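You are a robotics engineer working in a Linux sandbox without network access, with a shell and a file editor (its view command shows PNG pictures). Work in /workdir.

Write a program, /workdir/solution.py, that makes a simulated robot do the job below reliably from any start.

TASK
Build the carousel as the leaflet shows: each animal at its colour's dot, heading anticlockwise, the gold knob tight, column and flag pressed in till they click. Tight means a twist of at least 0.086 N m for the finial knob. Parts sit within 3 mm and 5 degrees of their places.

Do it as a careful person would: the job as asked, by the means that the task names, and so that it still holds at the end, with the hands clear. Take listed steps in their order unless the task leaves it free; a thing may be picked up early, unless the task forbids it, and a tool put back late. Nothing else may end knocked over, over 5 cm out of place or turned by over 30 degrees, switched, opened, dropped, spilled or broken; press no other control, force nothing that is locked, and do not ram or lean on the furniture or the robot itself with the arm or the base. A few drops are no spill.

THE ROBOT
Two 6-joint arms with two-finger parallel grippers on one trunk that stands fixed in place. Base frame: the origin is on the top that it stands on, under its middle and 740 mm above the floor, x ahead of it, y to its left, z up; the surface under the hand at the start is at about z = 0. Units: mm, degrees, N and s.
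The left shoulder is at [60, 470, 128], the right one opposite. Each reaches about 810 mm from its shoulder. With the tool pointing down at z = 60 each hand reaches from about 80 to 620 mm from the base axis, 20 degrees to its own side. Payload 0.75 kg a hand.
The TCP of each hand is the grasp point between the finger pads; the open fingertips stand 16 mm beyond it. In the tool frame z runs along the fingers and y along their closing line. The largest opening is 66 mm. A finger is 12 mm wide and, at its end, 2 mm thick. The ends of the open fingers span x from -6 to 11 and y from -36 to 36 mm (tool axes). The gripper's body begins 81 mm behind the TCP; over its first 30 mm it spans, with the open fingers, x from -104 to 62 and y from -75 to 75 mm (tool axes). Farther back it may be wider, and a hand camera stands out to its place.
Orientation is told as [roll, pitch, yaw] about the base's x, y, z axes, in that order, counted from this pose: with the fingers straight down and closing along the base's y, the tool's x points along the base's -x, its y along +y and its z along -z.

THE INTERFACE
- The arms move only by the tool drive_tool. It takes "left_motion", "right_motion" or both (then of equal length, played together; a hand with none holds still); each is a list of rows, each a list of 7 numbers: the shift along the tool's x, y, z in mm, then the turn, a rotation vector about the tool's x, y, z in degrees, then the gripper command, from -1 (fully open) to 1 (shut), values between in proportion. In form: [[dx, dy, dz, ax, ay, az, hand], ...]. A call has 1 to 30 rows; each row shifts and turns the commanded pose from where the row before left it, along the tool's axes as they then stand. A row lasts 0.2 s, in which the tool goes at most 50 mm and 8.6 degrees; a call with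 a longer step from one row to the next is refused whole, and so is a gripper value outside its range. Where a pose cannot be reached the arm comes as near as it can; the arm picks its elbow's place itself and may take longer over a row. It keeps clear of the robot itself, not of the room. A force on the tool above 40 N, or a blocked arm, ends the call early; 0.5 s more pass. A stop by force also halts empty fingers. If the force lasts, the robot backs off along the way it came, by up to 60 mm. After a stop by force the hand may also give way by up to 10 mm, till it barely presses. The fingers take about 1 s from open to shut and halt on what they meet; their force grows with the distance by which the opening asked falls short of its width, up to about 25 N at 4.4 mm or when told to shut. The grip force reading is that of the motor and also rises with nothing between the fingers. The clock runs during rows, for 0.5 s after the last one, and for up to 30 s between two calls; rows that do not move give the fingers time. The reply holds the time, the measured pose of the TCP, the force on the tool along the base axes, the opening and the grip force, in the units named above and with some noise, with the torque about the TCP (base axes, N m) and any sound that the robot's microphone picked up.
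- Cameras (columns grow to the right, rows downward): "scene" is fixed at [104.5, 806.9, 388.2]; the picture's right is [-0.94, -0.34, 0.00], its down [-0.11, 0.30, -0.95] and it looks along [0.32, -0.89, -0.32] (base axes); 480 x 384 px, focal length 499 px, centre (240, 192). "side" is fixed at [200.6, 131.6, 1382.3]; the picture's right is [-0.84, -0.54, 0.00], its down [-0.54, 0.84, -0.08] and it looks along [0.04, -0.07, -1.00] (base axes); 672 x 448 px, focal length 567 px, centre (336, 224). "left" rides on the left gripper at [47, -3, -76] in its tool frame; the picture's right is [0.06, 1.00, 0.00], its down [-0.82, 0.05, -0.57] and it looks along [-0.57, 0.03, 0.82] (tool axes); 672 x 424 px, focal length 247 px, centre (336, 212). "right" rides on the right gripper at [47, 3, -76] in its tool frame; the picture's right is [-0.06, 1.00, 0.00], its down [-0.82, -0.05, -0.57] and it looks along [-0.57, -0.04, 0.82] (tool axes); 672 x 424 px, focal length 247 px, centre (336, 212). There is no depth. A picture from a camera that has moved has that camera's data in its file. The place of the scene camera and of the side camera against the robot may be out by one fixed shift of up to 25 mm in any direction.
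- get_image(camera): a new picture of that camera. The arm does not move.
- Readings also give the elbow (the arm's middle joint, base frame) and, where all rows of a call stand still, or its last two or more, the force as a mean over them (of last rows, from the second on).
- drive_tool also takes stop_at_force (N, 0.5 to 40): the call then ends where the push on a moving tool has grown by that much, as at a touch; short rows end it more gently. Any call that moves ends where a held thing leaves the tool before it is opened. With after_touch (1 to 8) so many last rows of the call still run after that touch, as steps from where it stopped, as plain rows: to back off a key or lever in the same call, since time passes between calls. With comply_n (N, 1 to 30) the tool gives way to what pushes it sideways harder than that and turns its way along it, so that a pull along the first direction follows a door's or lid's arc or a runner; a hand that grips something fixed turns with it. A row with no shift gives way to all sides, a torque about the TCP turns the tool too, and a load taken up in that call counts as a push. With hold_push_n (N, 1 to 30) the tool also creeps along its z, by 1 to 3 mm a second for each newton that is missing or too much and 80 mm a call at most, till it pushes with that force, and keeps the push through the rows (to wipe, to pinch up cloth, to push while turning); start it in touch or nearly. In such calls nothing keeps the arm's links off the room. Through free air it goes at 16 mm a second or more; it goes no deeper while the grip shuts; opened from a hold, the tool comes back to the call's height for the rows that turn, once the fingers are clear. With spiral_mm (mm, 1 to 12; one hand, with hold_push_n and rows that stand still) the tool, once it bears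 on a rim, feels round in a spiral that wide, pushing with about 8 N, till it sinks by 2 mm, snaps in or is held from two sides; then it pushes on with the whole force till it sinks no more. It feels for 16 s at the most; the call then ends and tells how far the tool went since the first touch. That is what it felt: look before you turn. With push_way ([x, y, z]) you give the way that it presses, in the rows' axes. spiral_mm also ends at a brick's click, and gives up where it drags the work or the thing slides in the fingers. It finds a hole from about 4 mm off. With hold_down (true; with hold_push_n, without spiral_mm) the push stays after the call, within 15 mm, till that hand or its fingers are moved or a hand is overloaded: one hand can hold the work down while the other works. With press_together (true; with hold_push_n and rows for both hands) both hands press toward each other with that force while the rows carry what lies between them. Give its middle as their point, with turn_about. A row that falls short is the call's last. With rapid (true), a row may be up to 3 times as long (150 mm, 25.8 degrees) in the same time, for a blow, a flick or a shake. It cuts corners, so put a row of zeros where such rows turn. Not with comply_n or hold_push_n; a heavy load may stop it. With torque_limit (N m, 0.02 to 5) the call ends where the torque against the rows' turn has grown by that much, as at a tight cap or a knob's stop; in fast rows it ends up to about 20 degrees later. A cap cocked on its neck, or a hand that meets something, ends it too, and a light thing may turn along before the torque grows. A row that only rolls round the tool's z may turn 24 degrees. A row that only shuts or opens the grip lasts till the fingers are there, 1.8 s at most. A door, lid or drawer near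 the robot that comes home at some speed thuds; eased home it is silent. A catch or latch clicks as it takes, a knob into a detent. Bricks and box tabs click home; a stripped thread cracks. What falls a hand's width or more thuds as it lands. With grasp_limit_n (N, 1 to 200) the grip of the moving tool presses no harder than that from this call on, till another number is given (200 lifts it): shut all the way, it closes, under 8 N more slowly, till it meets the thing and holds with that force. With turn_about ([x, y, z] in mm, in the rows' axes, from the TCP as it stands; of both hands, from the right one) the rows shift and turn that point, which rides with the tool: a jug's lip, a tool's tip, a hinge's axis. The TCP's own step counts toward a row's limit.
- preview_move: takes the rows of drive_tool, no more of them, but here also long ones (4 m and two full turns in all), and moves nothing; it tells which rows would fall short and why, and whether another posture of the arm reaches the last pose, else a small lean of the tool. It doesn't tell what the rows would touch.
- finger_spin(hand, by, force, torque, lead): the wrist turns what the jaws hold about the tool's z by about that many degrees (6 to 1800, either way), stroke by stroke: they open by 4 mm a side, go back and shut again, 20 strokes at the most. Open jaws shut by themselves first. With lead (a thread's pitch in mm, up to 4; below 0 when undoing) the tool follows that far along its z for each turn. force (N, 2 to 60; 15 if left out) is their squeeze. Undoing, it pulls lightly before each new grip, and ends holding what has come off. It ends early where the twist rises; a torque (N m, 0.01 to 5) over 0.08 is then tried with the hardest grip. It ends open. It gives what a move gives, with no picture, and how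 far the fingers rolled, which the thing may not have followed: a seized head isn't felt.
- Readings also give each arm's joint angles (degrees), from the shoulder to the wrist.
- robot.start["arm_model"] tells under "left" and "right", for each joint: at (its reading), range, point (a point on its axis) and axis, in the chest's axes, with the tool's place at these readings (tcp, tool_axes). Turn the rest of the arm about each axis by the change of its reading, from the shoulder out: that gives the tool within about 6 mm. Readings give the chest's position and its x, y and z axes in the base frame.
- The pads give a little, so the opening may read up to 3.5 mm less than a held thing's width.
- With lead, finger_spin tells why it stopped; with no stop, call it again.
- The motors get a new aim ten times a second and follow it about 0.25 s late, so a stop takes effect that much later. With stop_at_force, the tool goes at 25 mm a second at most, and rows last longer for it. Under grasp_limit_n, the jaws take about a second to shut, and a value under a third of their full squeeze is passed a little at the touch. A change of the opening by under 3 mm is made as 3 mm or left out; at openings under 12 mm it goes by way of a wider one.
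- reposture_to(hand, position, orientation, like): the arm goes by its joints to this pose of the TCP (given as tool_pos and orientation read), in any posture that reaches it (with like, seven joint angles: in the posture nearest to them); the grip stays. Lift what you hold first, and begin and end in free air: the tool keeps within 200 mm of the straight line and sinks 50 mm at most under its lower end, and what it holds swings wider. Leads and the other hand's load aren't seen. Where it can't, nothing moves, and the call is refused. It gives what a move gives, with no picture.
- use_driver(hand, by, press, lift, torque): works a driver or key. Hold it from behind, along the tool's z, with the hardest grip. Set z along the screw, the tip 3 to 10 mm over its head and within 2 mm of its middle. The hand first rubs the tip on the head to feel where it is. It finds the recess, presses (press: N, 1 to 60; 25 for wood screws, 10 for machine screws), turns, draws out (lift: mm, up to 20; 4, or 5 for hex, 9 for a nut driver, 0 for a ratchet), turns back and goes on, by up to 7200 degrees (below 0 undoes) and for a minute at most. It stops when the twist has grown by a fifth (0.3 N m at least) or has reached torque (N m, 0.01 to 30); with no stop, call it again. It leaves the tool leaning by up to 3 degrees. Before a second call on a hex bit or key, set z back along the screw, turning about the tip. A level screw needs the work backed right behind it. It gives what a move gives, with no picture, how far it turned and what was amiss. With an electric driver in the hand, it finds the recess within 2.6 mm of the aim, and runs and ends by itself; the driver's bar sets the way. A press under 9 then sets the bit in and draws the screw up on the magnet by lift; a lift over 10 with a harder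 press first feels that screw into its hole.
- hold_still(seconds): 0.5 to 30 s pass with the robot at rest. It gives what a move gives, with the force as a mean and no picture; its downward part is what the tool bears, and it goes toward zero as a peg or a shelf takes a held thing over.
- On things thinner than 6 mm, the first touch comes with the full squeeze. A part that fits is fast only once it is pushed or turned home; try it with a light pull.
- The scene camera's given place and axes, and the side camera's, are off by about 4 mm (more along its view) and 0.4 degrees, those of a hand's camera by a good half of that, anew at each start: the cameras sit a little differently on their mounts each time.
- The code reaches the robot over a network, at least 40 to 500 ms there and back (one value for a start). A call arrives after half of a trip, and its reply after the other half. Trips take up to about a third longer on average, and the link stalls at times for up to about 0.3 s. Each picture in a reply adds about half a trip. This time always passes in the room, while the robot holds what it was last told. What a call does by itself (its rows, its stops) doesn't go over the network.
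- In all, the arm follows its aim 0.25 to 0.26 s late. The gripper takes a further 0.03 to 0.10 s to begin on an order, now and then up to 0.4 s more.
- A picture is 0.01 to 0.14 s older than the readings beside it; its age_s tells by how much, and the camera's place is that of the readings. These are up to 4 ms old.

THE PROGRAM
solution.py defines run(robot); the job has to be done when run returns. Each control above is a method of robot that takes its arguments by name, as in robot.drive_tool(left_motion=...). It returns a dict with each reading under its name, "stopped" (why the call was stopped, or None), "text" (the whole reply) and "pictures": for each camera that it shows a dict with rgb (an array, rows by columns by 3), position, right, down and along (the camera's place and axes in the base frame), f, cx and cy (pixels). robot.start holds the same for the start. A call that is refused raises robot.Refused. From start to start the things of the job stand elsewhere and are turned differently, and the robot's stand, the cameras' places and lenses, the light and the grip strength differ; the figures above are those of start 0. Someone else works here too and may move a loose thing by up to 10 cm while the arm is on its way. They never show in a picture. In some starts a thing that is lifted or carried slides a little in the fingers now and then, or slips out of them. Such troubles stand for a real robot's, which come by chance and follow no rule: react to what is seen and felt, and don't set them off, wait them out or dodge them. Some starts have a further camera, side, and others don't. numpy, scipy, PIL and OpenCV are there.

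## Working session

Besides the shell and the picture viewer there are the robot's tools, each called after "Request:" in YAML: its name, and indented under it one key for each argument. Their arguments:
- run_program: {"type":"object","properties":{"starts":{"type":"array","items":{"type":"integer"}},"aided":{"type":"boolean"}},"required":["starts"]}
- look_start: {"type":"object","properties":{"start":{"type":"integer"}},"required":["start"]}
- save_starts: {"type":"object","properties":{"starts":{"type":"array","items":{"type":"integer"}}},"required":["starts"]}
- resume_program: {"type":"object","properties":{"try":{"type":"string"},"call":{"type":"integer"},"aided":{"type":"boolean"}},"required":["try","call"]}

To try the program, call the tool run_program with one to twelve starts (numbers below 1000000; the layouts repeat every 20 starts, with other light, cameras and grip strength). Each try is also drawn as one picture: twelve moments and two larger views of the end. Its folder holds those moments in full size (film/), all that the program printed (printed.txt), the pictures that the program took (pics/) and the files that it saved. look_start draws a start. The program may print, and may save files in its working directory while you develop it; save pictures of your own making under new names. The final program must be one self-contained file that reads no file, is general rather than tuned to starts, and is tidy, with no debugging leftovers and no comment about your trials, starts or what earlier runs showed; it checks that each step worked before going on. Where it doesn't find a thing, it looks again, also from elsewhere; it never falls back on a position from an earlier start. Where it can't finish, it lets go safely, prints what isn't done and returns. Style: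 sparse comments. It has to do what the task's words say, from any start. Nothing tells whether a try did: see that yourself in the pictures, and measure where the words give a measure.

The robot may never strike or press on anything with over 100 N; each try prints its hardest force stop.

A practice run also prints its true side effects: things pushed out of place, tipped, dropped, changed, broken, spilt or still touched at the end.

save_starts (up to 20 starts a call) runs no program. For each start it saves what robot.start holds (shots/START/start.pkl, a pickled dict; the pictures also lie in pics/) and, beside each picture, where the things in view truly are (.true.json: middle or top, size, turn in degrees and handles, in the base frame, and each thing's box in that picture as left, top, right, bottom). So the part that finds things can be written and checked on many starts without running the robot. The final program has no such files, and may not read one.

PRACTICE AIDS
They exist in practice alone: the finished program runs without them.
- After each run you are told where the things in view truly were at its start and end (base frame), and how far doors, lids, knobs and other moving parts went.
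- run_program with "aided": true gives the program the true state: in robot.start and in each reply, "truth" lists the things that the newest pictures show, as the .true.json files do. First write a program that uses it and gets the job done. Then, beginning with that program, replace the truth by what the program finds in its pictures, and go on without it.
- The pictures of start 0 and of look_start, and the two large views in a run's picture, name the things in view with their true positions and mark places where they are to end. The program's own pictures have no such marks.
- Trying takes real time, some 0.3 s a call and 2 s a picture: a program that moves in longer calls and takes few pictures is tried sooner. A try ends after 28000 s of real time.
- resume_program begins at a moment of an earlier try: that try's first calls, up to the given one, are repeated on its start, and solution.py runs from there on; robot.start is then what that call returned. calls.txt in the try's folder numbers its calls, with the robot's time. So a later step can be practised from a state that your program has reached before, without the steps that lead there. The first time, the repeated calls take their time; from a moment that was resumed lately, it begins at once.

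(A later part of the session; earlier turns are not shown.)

Request:
run_program:
  starts: [120,121,124,127,135,136,138,139,106,112,117,111]
  aided: true

```text
start 120: the program ran to its end; ended at 1762 s after 1216 calls; force stops 0; side effects: none; picture: runs/019_start120/film.png
truly, at the start (base frame, mm): carousel plinth middle [298.0, 32.0, 20.0], turned 169.0 degrees; wooden elephant middle [254.0, 356.0, 37.0], turned -92.0 degrees; wooden tiger middle [249.0, 250.0, 37.0], turned -92.0 degrees; wooden turtle middle [319.0, 355.0, 33.0], turned -92.0 degrees; wooden tapir middle [314.0, 244.0, 36.0], turned -92.0 degrees; striped pole middle [405.0, 383.0, 63.0], turned 178.0 degrees; striped pole middle [403.0, 327.0, 63.0], turned 178.0 degrees; striped pole middle [400.0, 271.0, 63.0], turned 178.0 degrees; striped pole middle [398.0, 215.0, 63.0], turned 178.0 degrees; carousel canopy middle [354.0, -298.0, 24.0], turned -177.0 degrees; centre column middle [251.0, -185.0, 82.0], turned -97.0 degrees; finial knob middle [223.0, -262.0, 16.0], turned 173.0 degrees; pennant flag middle [224.0, -347.0, 28.0], turned -97.0 degrees; carousel parts tray middle [332.0, 302.0, 13.0], turned -92.0 degrees; carousel parts tray middle [323.0, -274.0, 10.0], turned -97.0 degrees; carousel leaflet middle [595.0, 15.0, 133.0], turned -91.0 degrees
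truly, at the end (base frame, mm): carousel plinth middle [311.0, 21.0, 20.0], turned 135.0 degrees; wooden elephant middle [347.0, 63.0, 55.0], turned 135.0 degrees; wooden tiger middle [272.0, 60.0, 55.0], turned -135.0 degrees; wooden turtle middle [274.0, -20.0, 51.0], turned -45.0 degrees; wooden tapir middle [353.0, -15.0, 54.0], turned 45.0 degrees; striped pole middle [312.0, 96.0, 81.0], turned 100.0 degrees; striped pole middle [310.0, -54.0, 81.0], turned 132.0 degrees; striped pole middle [236.0, 22.0, 81.0], turned 123.0 degrees; striped pole middle [386.0, 20.0, 81.0], turned 111.0 degrees; carousel canopy middle [311.0, 20.0, 145.0], turned -137.0 degrees; centre column middle [311.0, 21.0, 100.0], turned -136.0 degrees; finial knob middle [311.0, 21.0, 177.0], turned 122.0 degrees; pennant flag middle [317.0, 28.0, 206.0], turned 48.0 degrees; carousel parts tray middle [332.0, 302.0, 13.0], turned -92.0 degrees; carousel parts tray middle [323.0, -274.0, 10.0], turned -97.0 degrees
the carousel is built

start 121: the program ran to its end; ended at 1337 s after 874 calls; force stops 0; side effects: none; picture: runs/019_start121/film.png
truly, at the start (base frame, mm): carousel plinth middle [322.0, 47.0, 20.0], turned -22.0 degrees; wooden elephant middle [242.0, 361.0, 37.0], turned -90.0 degrees; wooden tiger middle [242.0, 255.0, 37.0], turned -90.0 degrees; wooden turtle middle [307.0, 362.0, 33.0], turned -90.0 degrees; wooden tapir middle [307.0, 251.0, 36.0], turned -90.0 degrees; striped pole middle [392.0, 394.0, 63.0], turned 180.0 degrees; striped pole middle [392.0, 338.0, 63.0], turned 180.0 degrees; striped pole middle [392.0, 282.0, 63.0], turned 180.0 degrees; striped pole middle [392.0, 226.0, 63.0], turned 180.0 degrees;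 carousel canopy middle [347.0, -281.0, 24.0], turned -177.0 degrees; centre column middle [244.0, -167.0, 82.0], turned -97.0 degrees; finial knob middle [216.0, -245.0, 16.0], turned 173.0 degrees; pennant flag middle [216.0, -329.0, 28.0], turned -97.0 degrees; carousel parts tray middle [322.0, 310.0, 13.0], turned -90.0 degrees; carousel leaflet middle [588.0, 42.0, 133.0], turned -93.0 degrees; carousel parts tray middle [316.0, -257.0, 10.0], turned -97.0 degrees
truly, at the end (base frame, mm): carousel plinth middle [320.0, 42.0, 20.0], turned -23.0 degrees; wooden elephant middle [302.0, -11.0, 55.0], turned -23.0 degrees; wooden tiger middle [371.0, 20.0, 55.0], turned 67.0 degrees; wooden turtle middle [339.0, 93.0, 51.0], turned 157.0 degrees; wooden tapir middle [267.0, 60.0, 54.0], turned -113.0 degrees; striped pole middle [347.0, -28.0, 81.0], turned 152.0 degrees; striped pole middle [250.0, 14.0, 81.0], turned 157.0 degrees; striped pole middle [389.0, 69.0, 81.0], turned 141.0 degrees; striped pole middle [292.0, 111.0, 81.0], turned 157.0 degrees; carousel canopy middle [319.0, 41.0, 145.0], turned -115.0 degrees; centre column middle [320.0, 42.0, 100.0], turned -114.0 degrees; finial knob middle [320.0, 42.0, 177.0], turned -72.0 degrees; pennant flag middle [319.0, 50.0, 206.0], turned 95.0 degrees; carousel parts tray middle [322.0, 310.0, 13.0], turned -90.0 degrees; carousel parts tray middle [315.0, -257.0, 10.0], turned -97.0 degrees
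the carousel is built

start 124: the program ran to its end; ended at 1637 s after 1013 calls; force stops 0; side effects: none; picture: runs/019_start124/film.png
truly, at the start (base frame, mm): carousel plinth middle [290.0, 69.0, 20.0], turned 105.0 degrees; wooden elephant middle [242.0, 411.0, 37.0], turned -90.0 degrees; wooden tiger middle [242.0, 305.0, 37.0], turned -90.0 degrees; wooden turtle middle [307.0, 413.0, 33.0], turned -90.0 degrees; wooden tapir middle [307.0, 301.0, 36.0], turned -90.0 degrees; striped pole middle [392.0, 444.0, 63.0], turned -180.0 degrees; striped pole middle [392.0, 388.0, 63.0], turned -180.0 degrees; striped pole middle [392.0, 332.0, 63.0], turned -180.0 degrees; striped pole middle [392.0, 276.0, 63.0], turned -180.0 degrees; carousel canopy middle [347.0, -207.0, 24.0], turned -168.0 degrees; centre column middle [228.0, -111.0, 82.0], turned -88.0 degrees; finial knob middle [213.0, -191.0, 16.0], turned -178.0 degrees; pennant flag middle [225.0, -275.0, 28.0], turned -88.0 degrees; carousel parts tray middle [313.0, -188.0, 10.0], turned -88.0 degrees; carousel leaflet middle [585.0, 81.0, 133.0], turned -87.0 degrees; carousel parts tray middle [322.0, 360.0, 13.0], turned -90.0 degrees
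truly, at the end (base frame, mm): carousel plinth middle [291.0, 31.0, 20.0], turned 103.0 degrees; wooden elephant middle [343.0, 47.0, 55.0], turned 103.0 degrees; wooden tiger middle [278.0, 84.0, 55.0], turned -167.0 degrees; wooden turtle middle [238.0, 16.0, 51.0], turned -78.0 degrees; wooden tapir middle [307.0, -22.0, 54.0], turned 13.0 degrees; striped pole middle [249.0, -32.0, 81.0], turned 174.0 degrees; striped pole middle [353.0, -11.0, 81.0], turned 56.0 degrees; striped pole middle [332.0, 93.0, 81.0], turned 158.0 degrees; striped pole middle [229.0, 72.0, 81.0], turned 152.0 degrees; carousel canopy middle [291.0, 31.0, 145.0], turned -171.0 degrees; centre column middle [291.0, 31.0, 100.0], turned -76.0 degrees; finial knob middle [291.0, 31.0, 177.0], turned 58.0 degrees; pennant flag middle [289.0, 40.0, 206.0], turned 99.0 degrees; carousel parts tray middle [322.0, 360.0, 13.0], turned -90.0 degrees; carousel parts tray middle [313.0, -188.0, 10.0], turned -88.0 degrees
the carousel is built

start 127: the program ran to its end; ended at 2350 s after 1306 calls; force stops 0; side effects: none; picture: runs/019_start127/film.png
truly, at the start (base frame, mm): carousel plinth middle [315.0, 77.0, 20.0], turned -168.0 degrees; wooden elephant middle [207.0, 410.0, 37.0], turned -91.0 degrees; wooden tiger middle [206.0, 304.0, 37.0], turned -91.0 degrees; wooden turtle middle [272.0, 410.0, 33.0], turned -91.0 degrees; wooden tapir middle [271.0, 299.0, 36.0], turned -91.0 degrees; striped pole middle [358.0, 441.0, 63.0], turned 179.0 degrees; striped pole middle [357.0, 385.0, 63.0], turned 179.0 degrees; striped pole middle [356.0, 329.0, 63.0], turned 179.0 degrees; striped pole middle [355.0, 273.0, 63.0], turned 179.0 degrees; carousel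 canopy middle [294.0, -204.0, 24.0], turned -167.0 degrees; centre column middle [172.0, -111.0, 82.0], turned -87.0 degrees; finial knob middle [159.0, -191.0, 16.0], turned -177.0 degrees; pennant flag middle [173.0, -275.0, 28.0], turned -87.0 degrees; carousel leaflet middle [542.0, 33.0, 133.0], turned -91.0 degrees; carousel parts tray middle [259.0, -186.0, 10.0], turned -87.0 degrees; carousel parts tray middle [286.0, 358.0, 13.0], turned -91.0 degrees
truly, at the end (base frame, mm): carousel plinth middle [327.0, 70.0, 20.0], turned -174.0 degrees; wooden elephant middle [317.0, 125.0, 55.0], turned -175.0 degrees; wooden tiger middle [272.0, 64.0, 55.0], turned -84.0 degrees; wooden turtle middle [335.0, 16.0, 51.0], turned 6.0 degrees; wooden tapir middle [381.0, 80.0, 54.0], turned 96.0 degrees; striped pole middle [280.0, 12.0, 81.0], turned 134.0 degrees; striped pole middle [374.0, 129.0, 81.0], turned 138.0 degrees; striped pole middle [268.0, 117.0, 81.0], turned 156.0 degrees; striped pole middle [385.0, 23.0, 81.0], turned 95.0 degrees; carousel canopy middle [327.0, 70.0, 145.0], turned 96.0 degrees; centre column middle [327.0, 70.0, 100.0], turned -84.0 degrees; finial knob middle [327.0, 70.0, 177.0], turned -156.0 degrees; pennant flag middle [334.0, 76.0, 206.0], turned 37.0 degrees; carousel parts tray middle [286.0, 358.0, 13.0], turned -91.0 degrees; carousel parts tray middle [258.0, -187.0, 10.0], turned -87.0 degrees
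the carousel is built

start 135: the program ran to its end; ended at 1414 s after 867 calls; force stops 0; side effects: none; picture: runs/019_start135/film.png
truly, at the start (base frame, mm): carousel plinth middle [271.0, 34.0, 20.0], turned 20.0 degrees; wooden elephant middle [267.0, 349.0, 37.0], turned -94.0 degrees; wooden tiger middle [260.0, 243.0, 37.0], turned -94.0 degrees; wooden turtle middle [332.0, 347.0, 33.0], turned -94.0 degrees; wooden tapir middle [324.0, 235.0, 36.0], turned -94.0 degrees; striped pole middle [418.0, 373.0, 63.0], turned 176.0 degrees; striped pole middle [415.0, 317.0, 63.0], turned 176.0 degrees; striped pole middle [411.0, 261.0, 63.0], turned 176.0 degrees; striped pole middle [408.0, 205.0, 63.0], turned 176.0 degrees; carousel canopy middle [350.0, -277.0, 24.0], turned -171.0 degrees; centre column middle [235.0, -175.0, 82.0], turned -91.0 degrees; finial knob middle [216.0, -255.0, 16.0], turned 179.0 degrees; pennant flag middle [225.0, -339.0, 28.0], turned -91.0 degrees; carousel parts tray middle [316.0, -257.0, 10.0], turned -91.0 degrees; carousel leaflet middle [597.0, 30.0, 133.0], turned -90.0 degrees; carousel parts tray middle [343.0, 293.0, 13.0], turned -94.0 degrees
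truly, at the end (base frame, mm): carousel plinth middle [274.0, 26.0, 20.0], turned 15.0 degrees; wooden elephant middle [293.0, -26.0, 55.0], turned 15.0 degrees; wooden tiger middle [328.0, 41.0, 55.0], turned 105.0 degrees; wooden turtle middle [258.0, 78.0, 51.0], turned -165.0 degrees; wooden tapir middle [223.0, 8.0, 54.0], turned -75.0 degrees; striped pole middle [339.0, -12.0, 81.0], turned 87.0 degrees; striped pole middle [313.0, 90.0, 81.0], turned 136.0 degrees; striped pole middle [237.0, -39.0, 81.0], turned 160.0 degrees; striped pole middle [210.0, 64.0, 81.0], turned 140.0 degrees; carousel canopy middle [275.0, 26.0, 145.0], turned -167.0 degrees; centre column middle [274.0, 26.0, 100.0], turned -73.0 degrees; finial knob middle [274.0, 26.0, 177.0], turned 176.0 degrees; pennant flag middle [279.0, 34.0, 206.0], turned 60.0 degrees; carousel parts tray middle [343.0, 293.0, 13.0], turned -94.0 degrees; carousel parts tray middle [315.0, -258.0, 10.0], turned -91.0 degrees
the carousel is built

start 136: the program ran to its end; ended at 1729 s after 1030 calls; force stops 0; side effects: none; picture: runs/019_start136/film.png
truly, at the start (base frame, mm): carousel plinth middle [322.0, 4.0, 20.0], turned -164.0 degrees; wooden elephant middle [257.0, 358.0, 37.0], turned -90.0 degrees; wooden tiger middle [258.0, 252.0, 37.0], turned -90.0 degrees; wooden turtle middle [322.0, 360.0, 33.0], turned -90.0 degrees; wooden tapir middle [323.0, 248.0, 36.0], turned -90.0 degrees; striped pole middle [407.0, 392.0, 63.0], turned -180.0 degrees; striped pole middle [407.0, 336.0, 63.0], turned -180.0 degrees; striped pole middle [408.0, 280.0, 63.0], turned -180.0 degrees; striped pole middle [408.0, 224.0, 63.0], turned -180.0 degrees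; carousel canopy middle [356.0, -270.0, 24.0], turned -170.0 degrees; centre column middle [240.0, -170.0, 82.0], turned -90.0 degrees; finial knob middle [222.0, -250.0, 16.0], turned 180.0 degrees; pennant flag middle [232.0, -334.0, 28.0], turned -90.0 degrees; carousel parts tray middle [322.0, -250.0, 10.0], turned -90.0 degrees; carousel leaflet middle [587.0, 35.0, 133.0], turned -92.0 degrees; carousel parts tray middle [337.0, 307.0, 13.0], turned -90.0 degrees
truly, at the end (base frame, mm): carousel plinth middle [333.0, -9.0, 20.0], turned -168.0 degrees; wooden elephant middle [318.0, 44.0, 55.0], turned -168.0 degrees; wooden tiger middle [279.0, -20.0, 55.0], turned -78.0 degrees; wooden turtle middle [347.0, -62.0, 51.0], turned 12.0 degrees; wooden tapir middle [386.0, 6.0, 54.0], turned 102.0 degrees; striped pole middle [270.0, 33.0, 81.0], turned 133.0 degrees; striped pole middle [396.0, -50.0, 81.0], turned 129.0 degrees; striped pole middle [292.0, -71.0, 81.0], turned 169.0 degrees; striped pole middle [374.0, 54.0, 81.0], turned 166.0 degrees; carousel canopy middle [333.0, -8.0, 145.0], turned -169.0 degrees; centre column middle [333.0, -9.0, 100.0], turned -80.0 degrees; finial knob middle [333.0, -9.0, 177.0], turned 159.0 degrees; pennant flag middle [337.0, -1.0, 206.0], turned 65.0 degrees; carousel parts tray middle [338.0, 307.0, 13.0], turned -90.0 degrees; carousel parts tray middle [322.0, -251.0, 10.0], turned -90.0 degrees
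the carousel is built

start 138: the program ran to its end; ended at 491 s after 317 calls; force stops 0; side effects: none; picture: runs/019_start138/film.png
truly, at the start (base frame, mm): carousel plinth middle [323.0, 30.0, 20.0], turned -17.0 degrees; wooden elephant middle [242.0, 361.0, 37.0], turned -90.0 degrees; wooden tiger middle [242.0, 255.0, 37.0], turned -90.0 degrees; wooden turtle middle [307.0, 362.0, 33.0], turned -90.0 degrees; wooden tapir middle [307.0, 251.0, 36.0], turned -90.0 degrees; striped pole middle [392.0, 394.0, 63.0], turned 180.0 degrees; striped pole middle [392.0, 338.0, 63.0], turned 180.0 degrees; striped pole middle [392.0, 282.0, 63.0], turned 180.0 degrees; striped pole middle [392.0, 226.0, 63.0], turned 180.0 degrees; carousel canopy middle [358.0, -280.0, 24.0], turned -169.0 degrees; centre column middle [240.0, -182.0, 82.0], turned -89.0 degrees; finial knob middle [224.0, -262.0, 16.0], turned -179.0 degrees; pennant flag middle [235.0, -346.0, 28.0], turned -89.0 degrees; carousel parts tray middle [324.0, -261.0, 10.0], turned -89.0 degrees; carousel parts tray middle [322.0, 310.0, 13.0], turned -90.0 degrees; carousel leaflet middle [585.0, 21.0, 133.0], turned -91.0 degrees
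truly, at the end (base frame, mm): carousel plinth middle [324.0, 30.0, 20.0], turned -17.0 degrees; wooden elephant middle [242.0, 361.0, 37.0], turned -90.0 degrees; wooden tiger middle [242.0, 255.0, 37.0], turned -90.0 degrees; wooden turtle middle [307.0, 362.0, 33.0], turned -90.0 degrees; wooden tapir middle [307.0, 251.0, 36.0], turned -90.0 degrees; striped pole middle [392.0, 394.0, 63.0], turned 180.0 degrees; striped pole middle [392.0, 338.0, 63.0], turned 180.0 degrees; striped pole middle [392.0, 282.0, 63.0], turned 180.0 degrees; striped pole middle [392.0, 226.0, 63.0], turned 180.0 degrees; carousel canopy middle [358.0, -280.0, 24.0], turned -169.0 degrees; centre column middle [145.0, -24.0, 78.0], turned -61.0 degrees; finial knob middle [224.0, -262.0, 16.0], turned -179.0 degrees; pennant flag middle [235.0, -346.0, 28.0], turned -89.0 degrees; carousel parts tray middle [322.0, 310.0, 13.0], turned -90.0 degrees; carousel parts tray middle [324.0, -261.0, 10.0], turned -89.0 degrees
not done: column, tiger, turtle, tapir, elephant, pole, pole, pole, pole, canopy, knob, flag

start 139: the program ran to its end; ended at 1620 s after 940 calls; force stops 0; side effects: none; picture: runs/019_start139/film.png
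truly, at the start (base frame, mm): carousel plinth middle [275.0, 33.0, 20.0], turned -79.0 degrees; wooden elephant middle [246.0, 346.0, 37.0], turned -92.0 degrees; wooden tiger middle [243.0, 240.0, 37.0], turned -92.0 degrees; wooden turtle middle [311.0, 346.0, 33.0], turned -92.0 degrees; wooden tapir middle [308.0, 234.0, 36.0], turned -92.0 degrees; striped pole middle [396.0, 375.0, 63.0], turned 178.0 degrees; striped pole middle [395.0, 319.0, 63.0], turned 178.0 degrees; striped pole middle [394.0, 263.0, 63.0], turned 178.0 degrees; striped pole middle [392.0, 207.0, 63.0], turned 178.0 degrees; carousel canopy middle [348.0, -260.0, 24.0], turned -162.0 degrees; centre column middle [220.0, -176.0, 82.0], turned -82.0 degrees; finial knob middle [212.0, -257.0, 16.0], turned -172.0 degrees; pennant flag middle [233.0, -339.0, 28.0], turned -82.0 degrees; carousel parts tray middle [324.0, 293.0, 13.0], turned -92.0 degrees; carousel parts tray middle [311.0, -244.0, 10.0], turned -82.0 degrees; carousel leaflet middle [584.0, 44.0, 133.0], turned -92.0 degrees
truly, at the end (base frame, mm): carousel plinth middle [274.0, 32.0, 20.0], turned -79.0 degrees; wooden elephant middle [221.0, 18.0, 55.0], turned -79.0 degrees; wooden tiger middle [284.0, -22.0, 55.0], turned 11.0 degrees; wooden turtle middle [327.0, 45.0, 51.0], turned 101.0 degrees; wooden tapir middle [260.0, 85.0, 54.0], turned -169.0 degrees; striped pole middle [232.0, -30.0, 81.0], turned 142.0 degrees; striped pole middle [316.0, 94.0, 81.0], turned 134.0 degrees; striped pole middle [336.0, -10.0, 81.0], turned 86.0 degrees; striped pole middle [212.0, 75.0, 81.0], turned 154.0 degrees; carousel canopy middle [274.0, 32.0, 145.0], turned -170.0 degrees; centre column middle [274.0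, 32.0, 100.0], turned -80.0 degrees; finial knob middle [274.0, 32.0, 177.0], turned -176.0 degrees; pennant flag middle [277.0, 41.0, 206.0], turned 69.0 degrees; carousel parts tray middle [324.0, 293.0, 13.0], turned -92.0 degrees; carousel parts tray middle [311.0, -244.0, 10.0], turned -82.0 degrees
the carousel is built

start 106: the program ran to its end; ended at 1574 s after 924 calls; force stops 0; side effects: none; picture: runs/019_start106/film.png
truly, at the start (base frame, mm): carousel plinth middle [294.0, 52.0, 20.0], turned 73.0 degrees; wooden elephant middle [242.0, 361.0, 37.0], turned -90.0 degrees; wooden tiger middle [242.0, 255.0, 37.0], turned -90.0 degrees; wooden turtle middle [307.0, 362.0, 33.0], turned -90.0 degrees; wooden tapir middle [307.0, 251.0, 36.0], turned -90.0 degrees; striped pole middle [392.0, 394.0, 63.0], turned 180.0 degrees; striped pole middle [392.0, 338.0, 63.0], turned 180.0 degrees; striped pole middle [392.0, 282.0, 63.0], turned 180.0 degrees; striped pole middle [392.0, 226.0, 63.0], turned 180.0 degrees; carousel canopy middle [356.0, -270.0, 24.0], turned -170.0 degrees; centre column middle [240.0, -170.0, 82.0], turned -90.0 degrees; finial knob middle [222.0, -250.0, 16.0], turned 180.0 degrees; pennant flag middle [232.0, -334.0, 28.0], turned -90.0 degrees; carousel leaflet middle [578.0, -22.0, 133.0], turned -91.0 degrees; carousel parts tray middle [322.0, -250.0, 10.0], turned -90.0 degrees; carousel parts tray middle [322.0, 310.0, 13.0], turned -90.0 degrees
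truly, at the end (base frame, mm): carousel plinth middle [298.0, 45.0, 20.0], turned 71.0 degrees; wooden elephant middle [351.0, 30.0, 55.0], turned 71.0 degrees; wooden tiger middle [316.0, 97.0, 55.0], turned 161.0 degrees; wooden turtle middle [245.0, 61.0, 51.0], turned -110.0 degrees; wooden tapir middle [284.0, -8.0, 54.0], turned -19.0 degrees; striped pole middle [365.0, 78.0, 81.0], turned 146.0 degrees; striped pole middle [330.0, -23.0, 81.0], turned -130.0 degrees; striped pole middle [230.0, 13.0, 81.0], turned 149.0 degrees; striped pole middle [265.0, 113.0, 81.0], turned 151.0 degrees; carousel canopy middle [298.0, 45.0, 145.0], turned -110.0 degrees; centre column middle [298.0, 45.0, 100.0], turned -108.0 degrees; finial knob middle [298.0, 45.0, 177.0], turned -52.0 degrees; pennant flag middle [300.0, 54.0, 206.0], turned 74.0 degrees; carousel parts tray middle [321.0, 310.0, 13.0], turned -90.0 degrees; carousel parts tray middle [322.0, -250.0, 10.0], turned -90.0 degrees
the carousel is built

start 112: the program ran to its end; ended at 1910 s after 1226 calls; force stops 0; side effects: none; picture: runs/019_start112/film.png
truly, at the start (base frame, mm): carousel plinth middle [318.0, 13.0, 20.0], turned 178.0 degrees; wooden elephant middle [264.0, 357.0, 37.0], turned -94.0 degrees; wooden tiger middle [257.0, 251.0, 37.0], turned -94.0 degrees; wooden turtle middle [329.0, 354.0, 33.0], turned -94.0 degrees; wooden tapir middle [322.0, 243.0, 36.0], turned -94.0 degrees; striped pole middle [415.0, 380.0, 63.0], turned 176.0 degrees; striped pole middle [412.0, 324.0, 63.0], turned 176.0 degrees; striped pole middle [408.0, 269.0, 63.0], turned 176.0 degrees; striped pole middle [405.0, 213.0, 63.0], turned 176.0 degrees;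 carousel canopy middle [347.0, -259.0, 24.0], turned -159.0 degrees; centre column middle [213.0, -183.0, 82.0], turned -79.0 degrees; finial knob middle [211.0, -265.0, 16.0], turned -169.0 degrees; pennant flag middle [237.0, -345.0, 28.0], turned -79.0 degrees; carousel parts tray middle [309.0, -246.0, 10.0], turned -79.0 degrees; carousel parts tray middle [340.0, 301.0, 13.0], turned -94.0 degrees; carousel leaflet middle [597.0, 30.0, 133.0], turned -90.0 degrees
truly, at the end (base frame, mm): carousel plinth middle [320.0, 5.0, 20.0], turned -178.0 degrees; wooden elephant middle [314.0, 60.0, 55.0], turned -178.0 degrees; wooden tiger middle [265.0, 3.0, 55.0], turned -88.0 degrees; wooden turtle middle [325.0, -50.0, 51.0], turned 2.0 degrees; wooden tapir middle [375.0, 12.0, 54.0], turned 92.0 degrees; striped pole middle [266.0, 57.0, 81.0], turned 133.0 degrees; striped pole middle [269.0, -49.0, 81.0], turned 150.0 degrees; striped pole middle [371.0, 60.0, 81.0], turned 141.0 degrees; striped pole middle [375.0, -46.0, 81.0], turned 124.0 degrees; carousel canopy middle [320.0, 5.0, 145.0], turned -180.0 degrees; centre column middle [320.0, 5.0, 100.0], turned -87.0 degrees; finial knob middle [320.0, 5.0, 177.0], turned -166.0 degrees; pennant flag middle [324.0, 13.0, 206.0], turned 62.0 degrees; carousel parts tray middle [309.0, -246.0, 10.0], turned -79.0 degrees; carousel parts tray middle [339.0, 301.0, 13.0], turned -93.0 degrees
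the carousel is built

start 117: the program ran to its end; ended at 1576 s after 926 calls; force stops 0; side effects: none; picture: runs/019_start117/film.png
truly, at the start (base frame, mm): carousel plinth middle [352.0, -12.0, 20.0], turned 29.0 degrees; wooden elephant middle [253.0, 308.0, 37.0], turned -90.0 degrees; wooden tiger middle [253.0, 202.0, 37.0], turned -90.0 degrees; wooden turtle middle [318.0, 310.0, 33.0], turned -90.0 degrees; wooden tapir middle [318.0, 198.0, 36.0], turned -90.0 degrees; striped pole middle [403.0, 341.0, 63.0], turned 180.0 degrees; striped pole middle [403.0, 285.0, 63.0], turned 180.0 degrees; striped pole middle [403.0, 229.0, 63.0], turned 180.0 degrees; striped pole middle [403.0, 173.0, 63.0], turned 180.0 degrees; carousel canopy middle [351.0, -327.0, 24.0], turned -176.0 degrees; centre column middle [247.0, -215.0, 82.0], turned -96.0 degrees; finial knob middle [220.0, -292.0, 16.0], turned 174.0 degrees; pennant flag middle [221.0, -377.0, 28.0], turned -96.0 degrees; carousel parts tray middle [333.0, 257.0, 13.0], turned -90.0 degrees; carousel parts tray middle [320.0, -304.0, 10.0], turned -96.0 degrees; carousel leaflet middle [597.0, -20.0, 133.0], turned -90.0 degrees
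truly, at the end (base frame, mm): carousel plinth middle [350.0, -19.0, 20.0], turned 27.0 degrees; wooden elephant middle [379.0, -66.0, 55.0], turned 27.0 degrees; wooden tiger middle [398.0, 6.0, 55.0], turned 117.0 degrees; wooden turtle middle [322.0, 28.0, 51.0], turned -152.0 degrees; wooden tapir middle [303.0, -48.0, 54.0], turned -63.0 degrees; striped pole middle [421.0, -42.0, 81.0], turned 164.0 degrees; striped pole middle [373.0, 52.0, 81.0], turned 161.0 degrees; striped pole middle [327.0, -91.0, 81.0], turned 151.0 degrees; striped pole middle [278.0, 4.0, 81.0], turned 159.0 degrees; carousel canopy middle [349.0, -20.0, 145.0], turned -153.0 degrees; centre column middle [350.0, -19.0, 100.0], turned -61.0 degrees; finial knob middle [350.0, -19.0, 177.0], turned 161.0 degrees; pennant flag middle [355.0, -12.0, 206.0], turned 56.0 degrees; carousel parts tray middle [319.0, -304.0, 10.0], turned -96.0 degrees; carousel parts tray middle [334.0, 257.0, 13.0], turned -90.0 degrees
the carousel is built

start 111: the program ran to its end; ended at 1569 s after 883 calls; force stops 0; side effects: none; picture: runs/019_start111/film.png
truly, at the start (base frame, mm): carousel plinth middle [200.0, 91.0, 20.0], turned -99.0 degrees; wooden elephant middle [211.0, 400.0, 37.0], turned -91.0 degrees; wooden tiger middle [209.0, 294.0, 37.0], turned -91.0 degrees; wooden turtle middle [276.0, 400.0, 33.0], turned -91.0 degrees; wooden tapir middle [273.0, 289.0, 36.0], turned -91.0 degrees; striped pole middle [361.0, 430.0, 63.0], turned 179.0 degrees; striped pole middle [360.0, 374.0, 63.0], turned 179.0 degrees; striped pole middle [359.0, 318.0, 63.0], turned 179.0 degrees; striped pole middle [358.0, 262.0, 63.0], turned 179.0 degrees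; carousel canopy middle [284.0, -224.0, 24.0], turned -170.0 degrees; centre column middle [168.0, -124.0, 82.0], turned -90.0 degrees; finial knob middle [150.0, -204.0, 16.0], turned -180.0 degrees; pennant flag middle [161.0, -288.0, 28.0], turned -90.0 degrees; carousel parts tray middle [250.0, -204.0, 10.0], turned -90.0 degrees; carousel parts tray middle [290.0, 348.0, 13.0], turned -91.0 degrees; carousel leaflet middle [547.0, 80.0, 133.0], turned -90.0 degrees
truly, at the end (base frame, mm): carousel plinth middle [199.0, 92.0, 20.0], turned -100.0 degrees; wooden elephant middle [144.0, 97.0, 55.0], turned -100.0 degrees; wooden tiger middle [190.0, 38.0, 55.0], turned -10.0 degrees; wooden turtle middle [253.0, 85.0, 51.0], turned 80.0 degrees; wooden tapir middle [205.0, 147.0, 54.0], turned 170.0 degrees; striped pole middle [241.0, 31.0, 81.0], turned 31.0 degrees; striped pole middle [137.0, 49.0, 81.0], turned 123.0 degrees; striped pole middle [156.0, 154.0, 81.0], turned 124.0 degrees; striped pole middle [260.0, 135.0, 81.0], turned 155.0 degrees; carousel canopy middle [199.0, 92.0, 145.0], turned 169.0 degrees; centre column middle [199.0, 92.0, 100.0], turned -100.0 degrees; finial knob middle [199.0, 92.0, 177.0], turned 169.0 degrees; pennant flag middle [196.0, 101.0, 206.0], turned 111.0 degrees; carousel parts tray middle [290.0, 348.0, 13.0], turned -91.0 degrees; carousel parts tray middle [250.0, -204.0, 10.0], turned -90.0 degrees; carousel leaflet middle [547.0, 80.0, 133.0], turned -90.0 degrees
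the carousel is built
```

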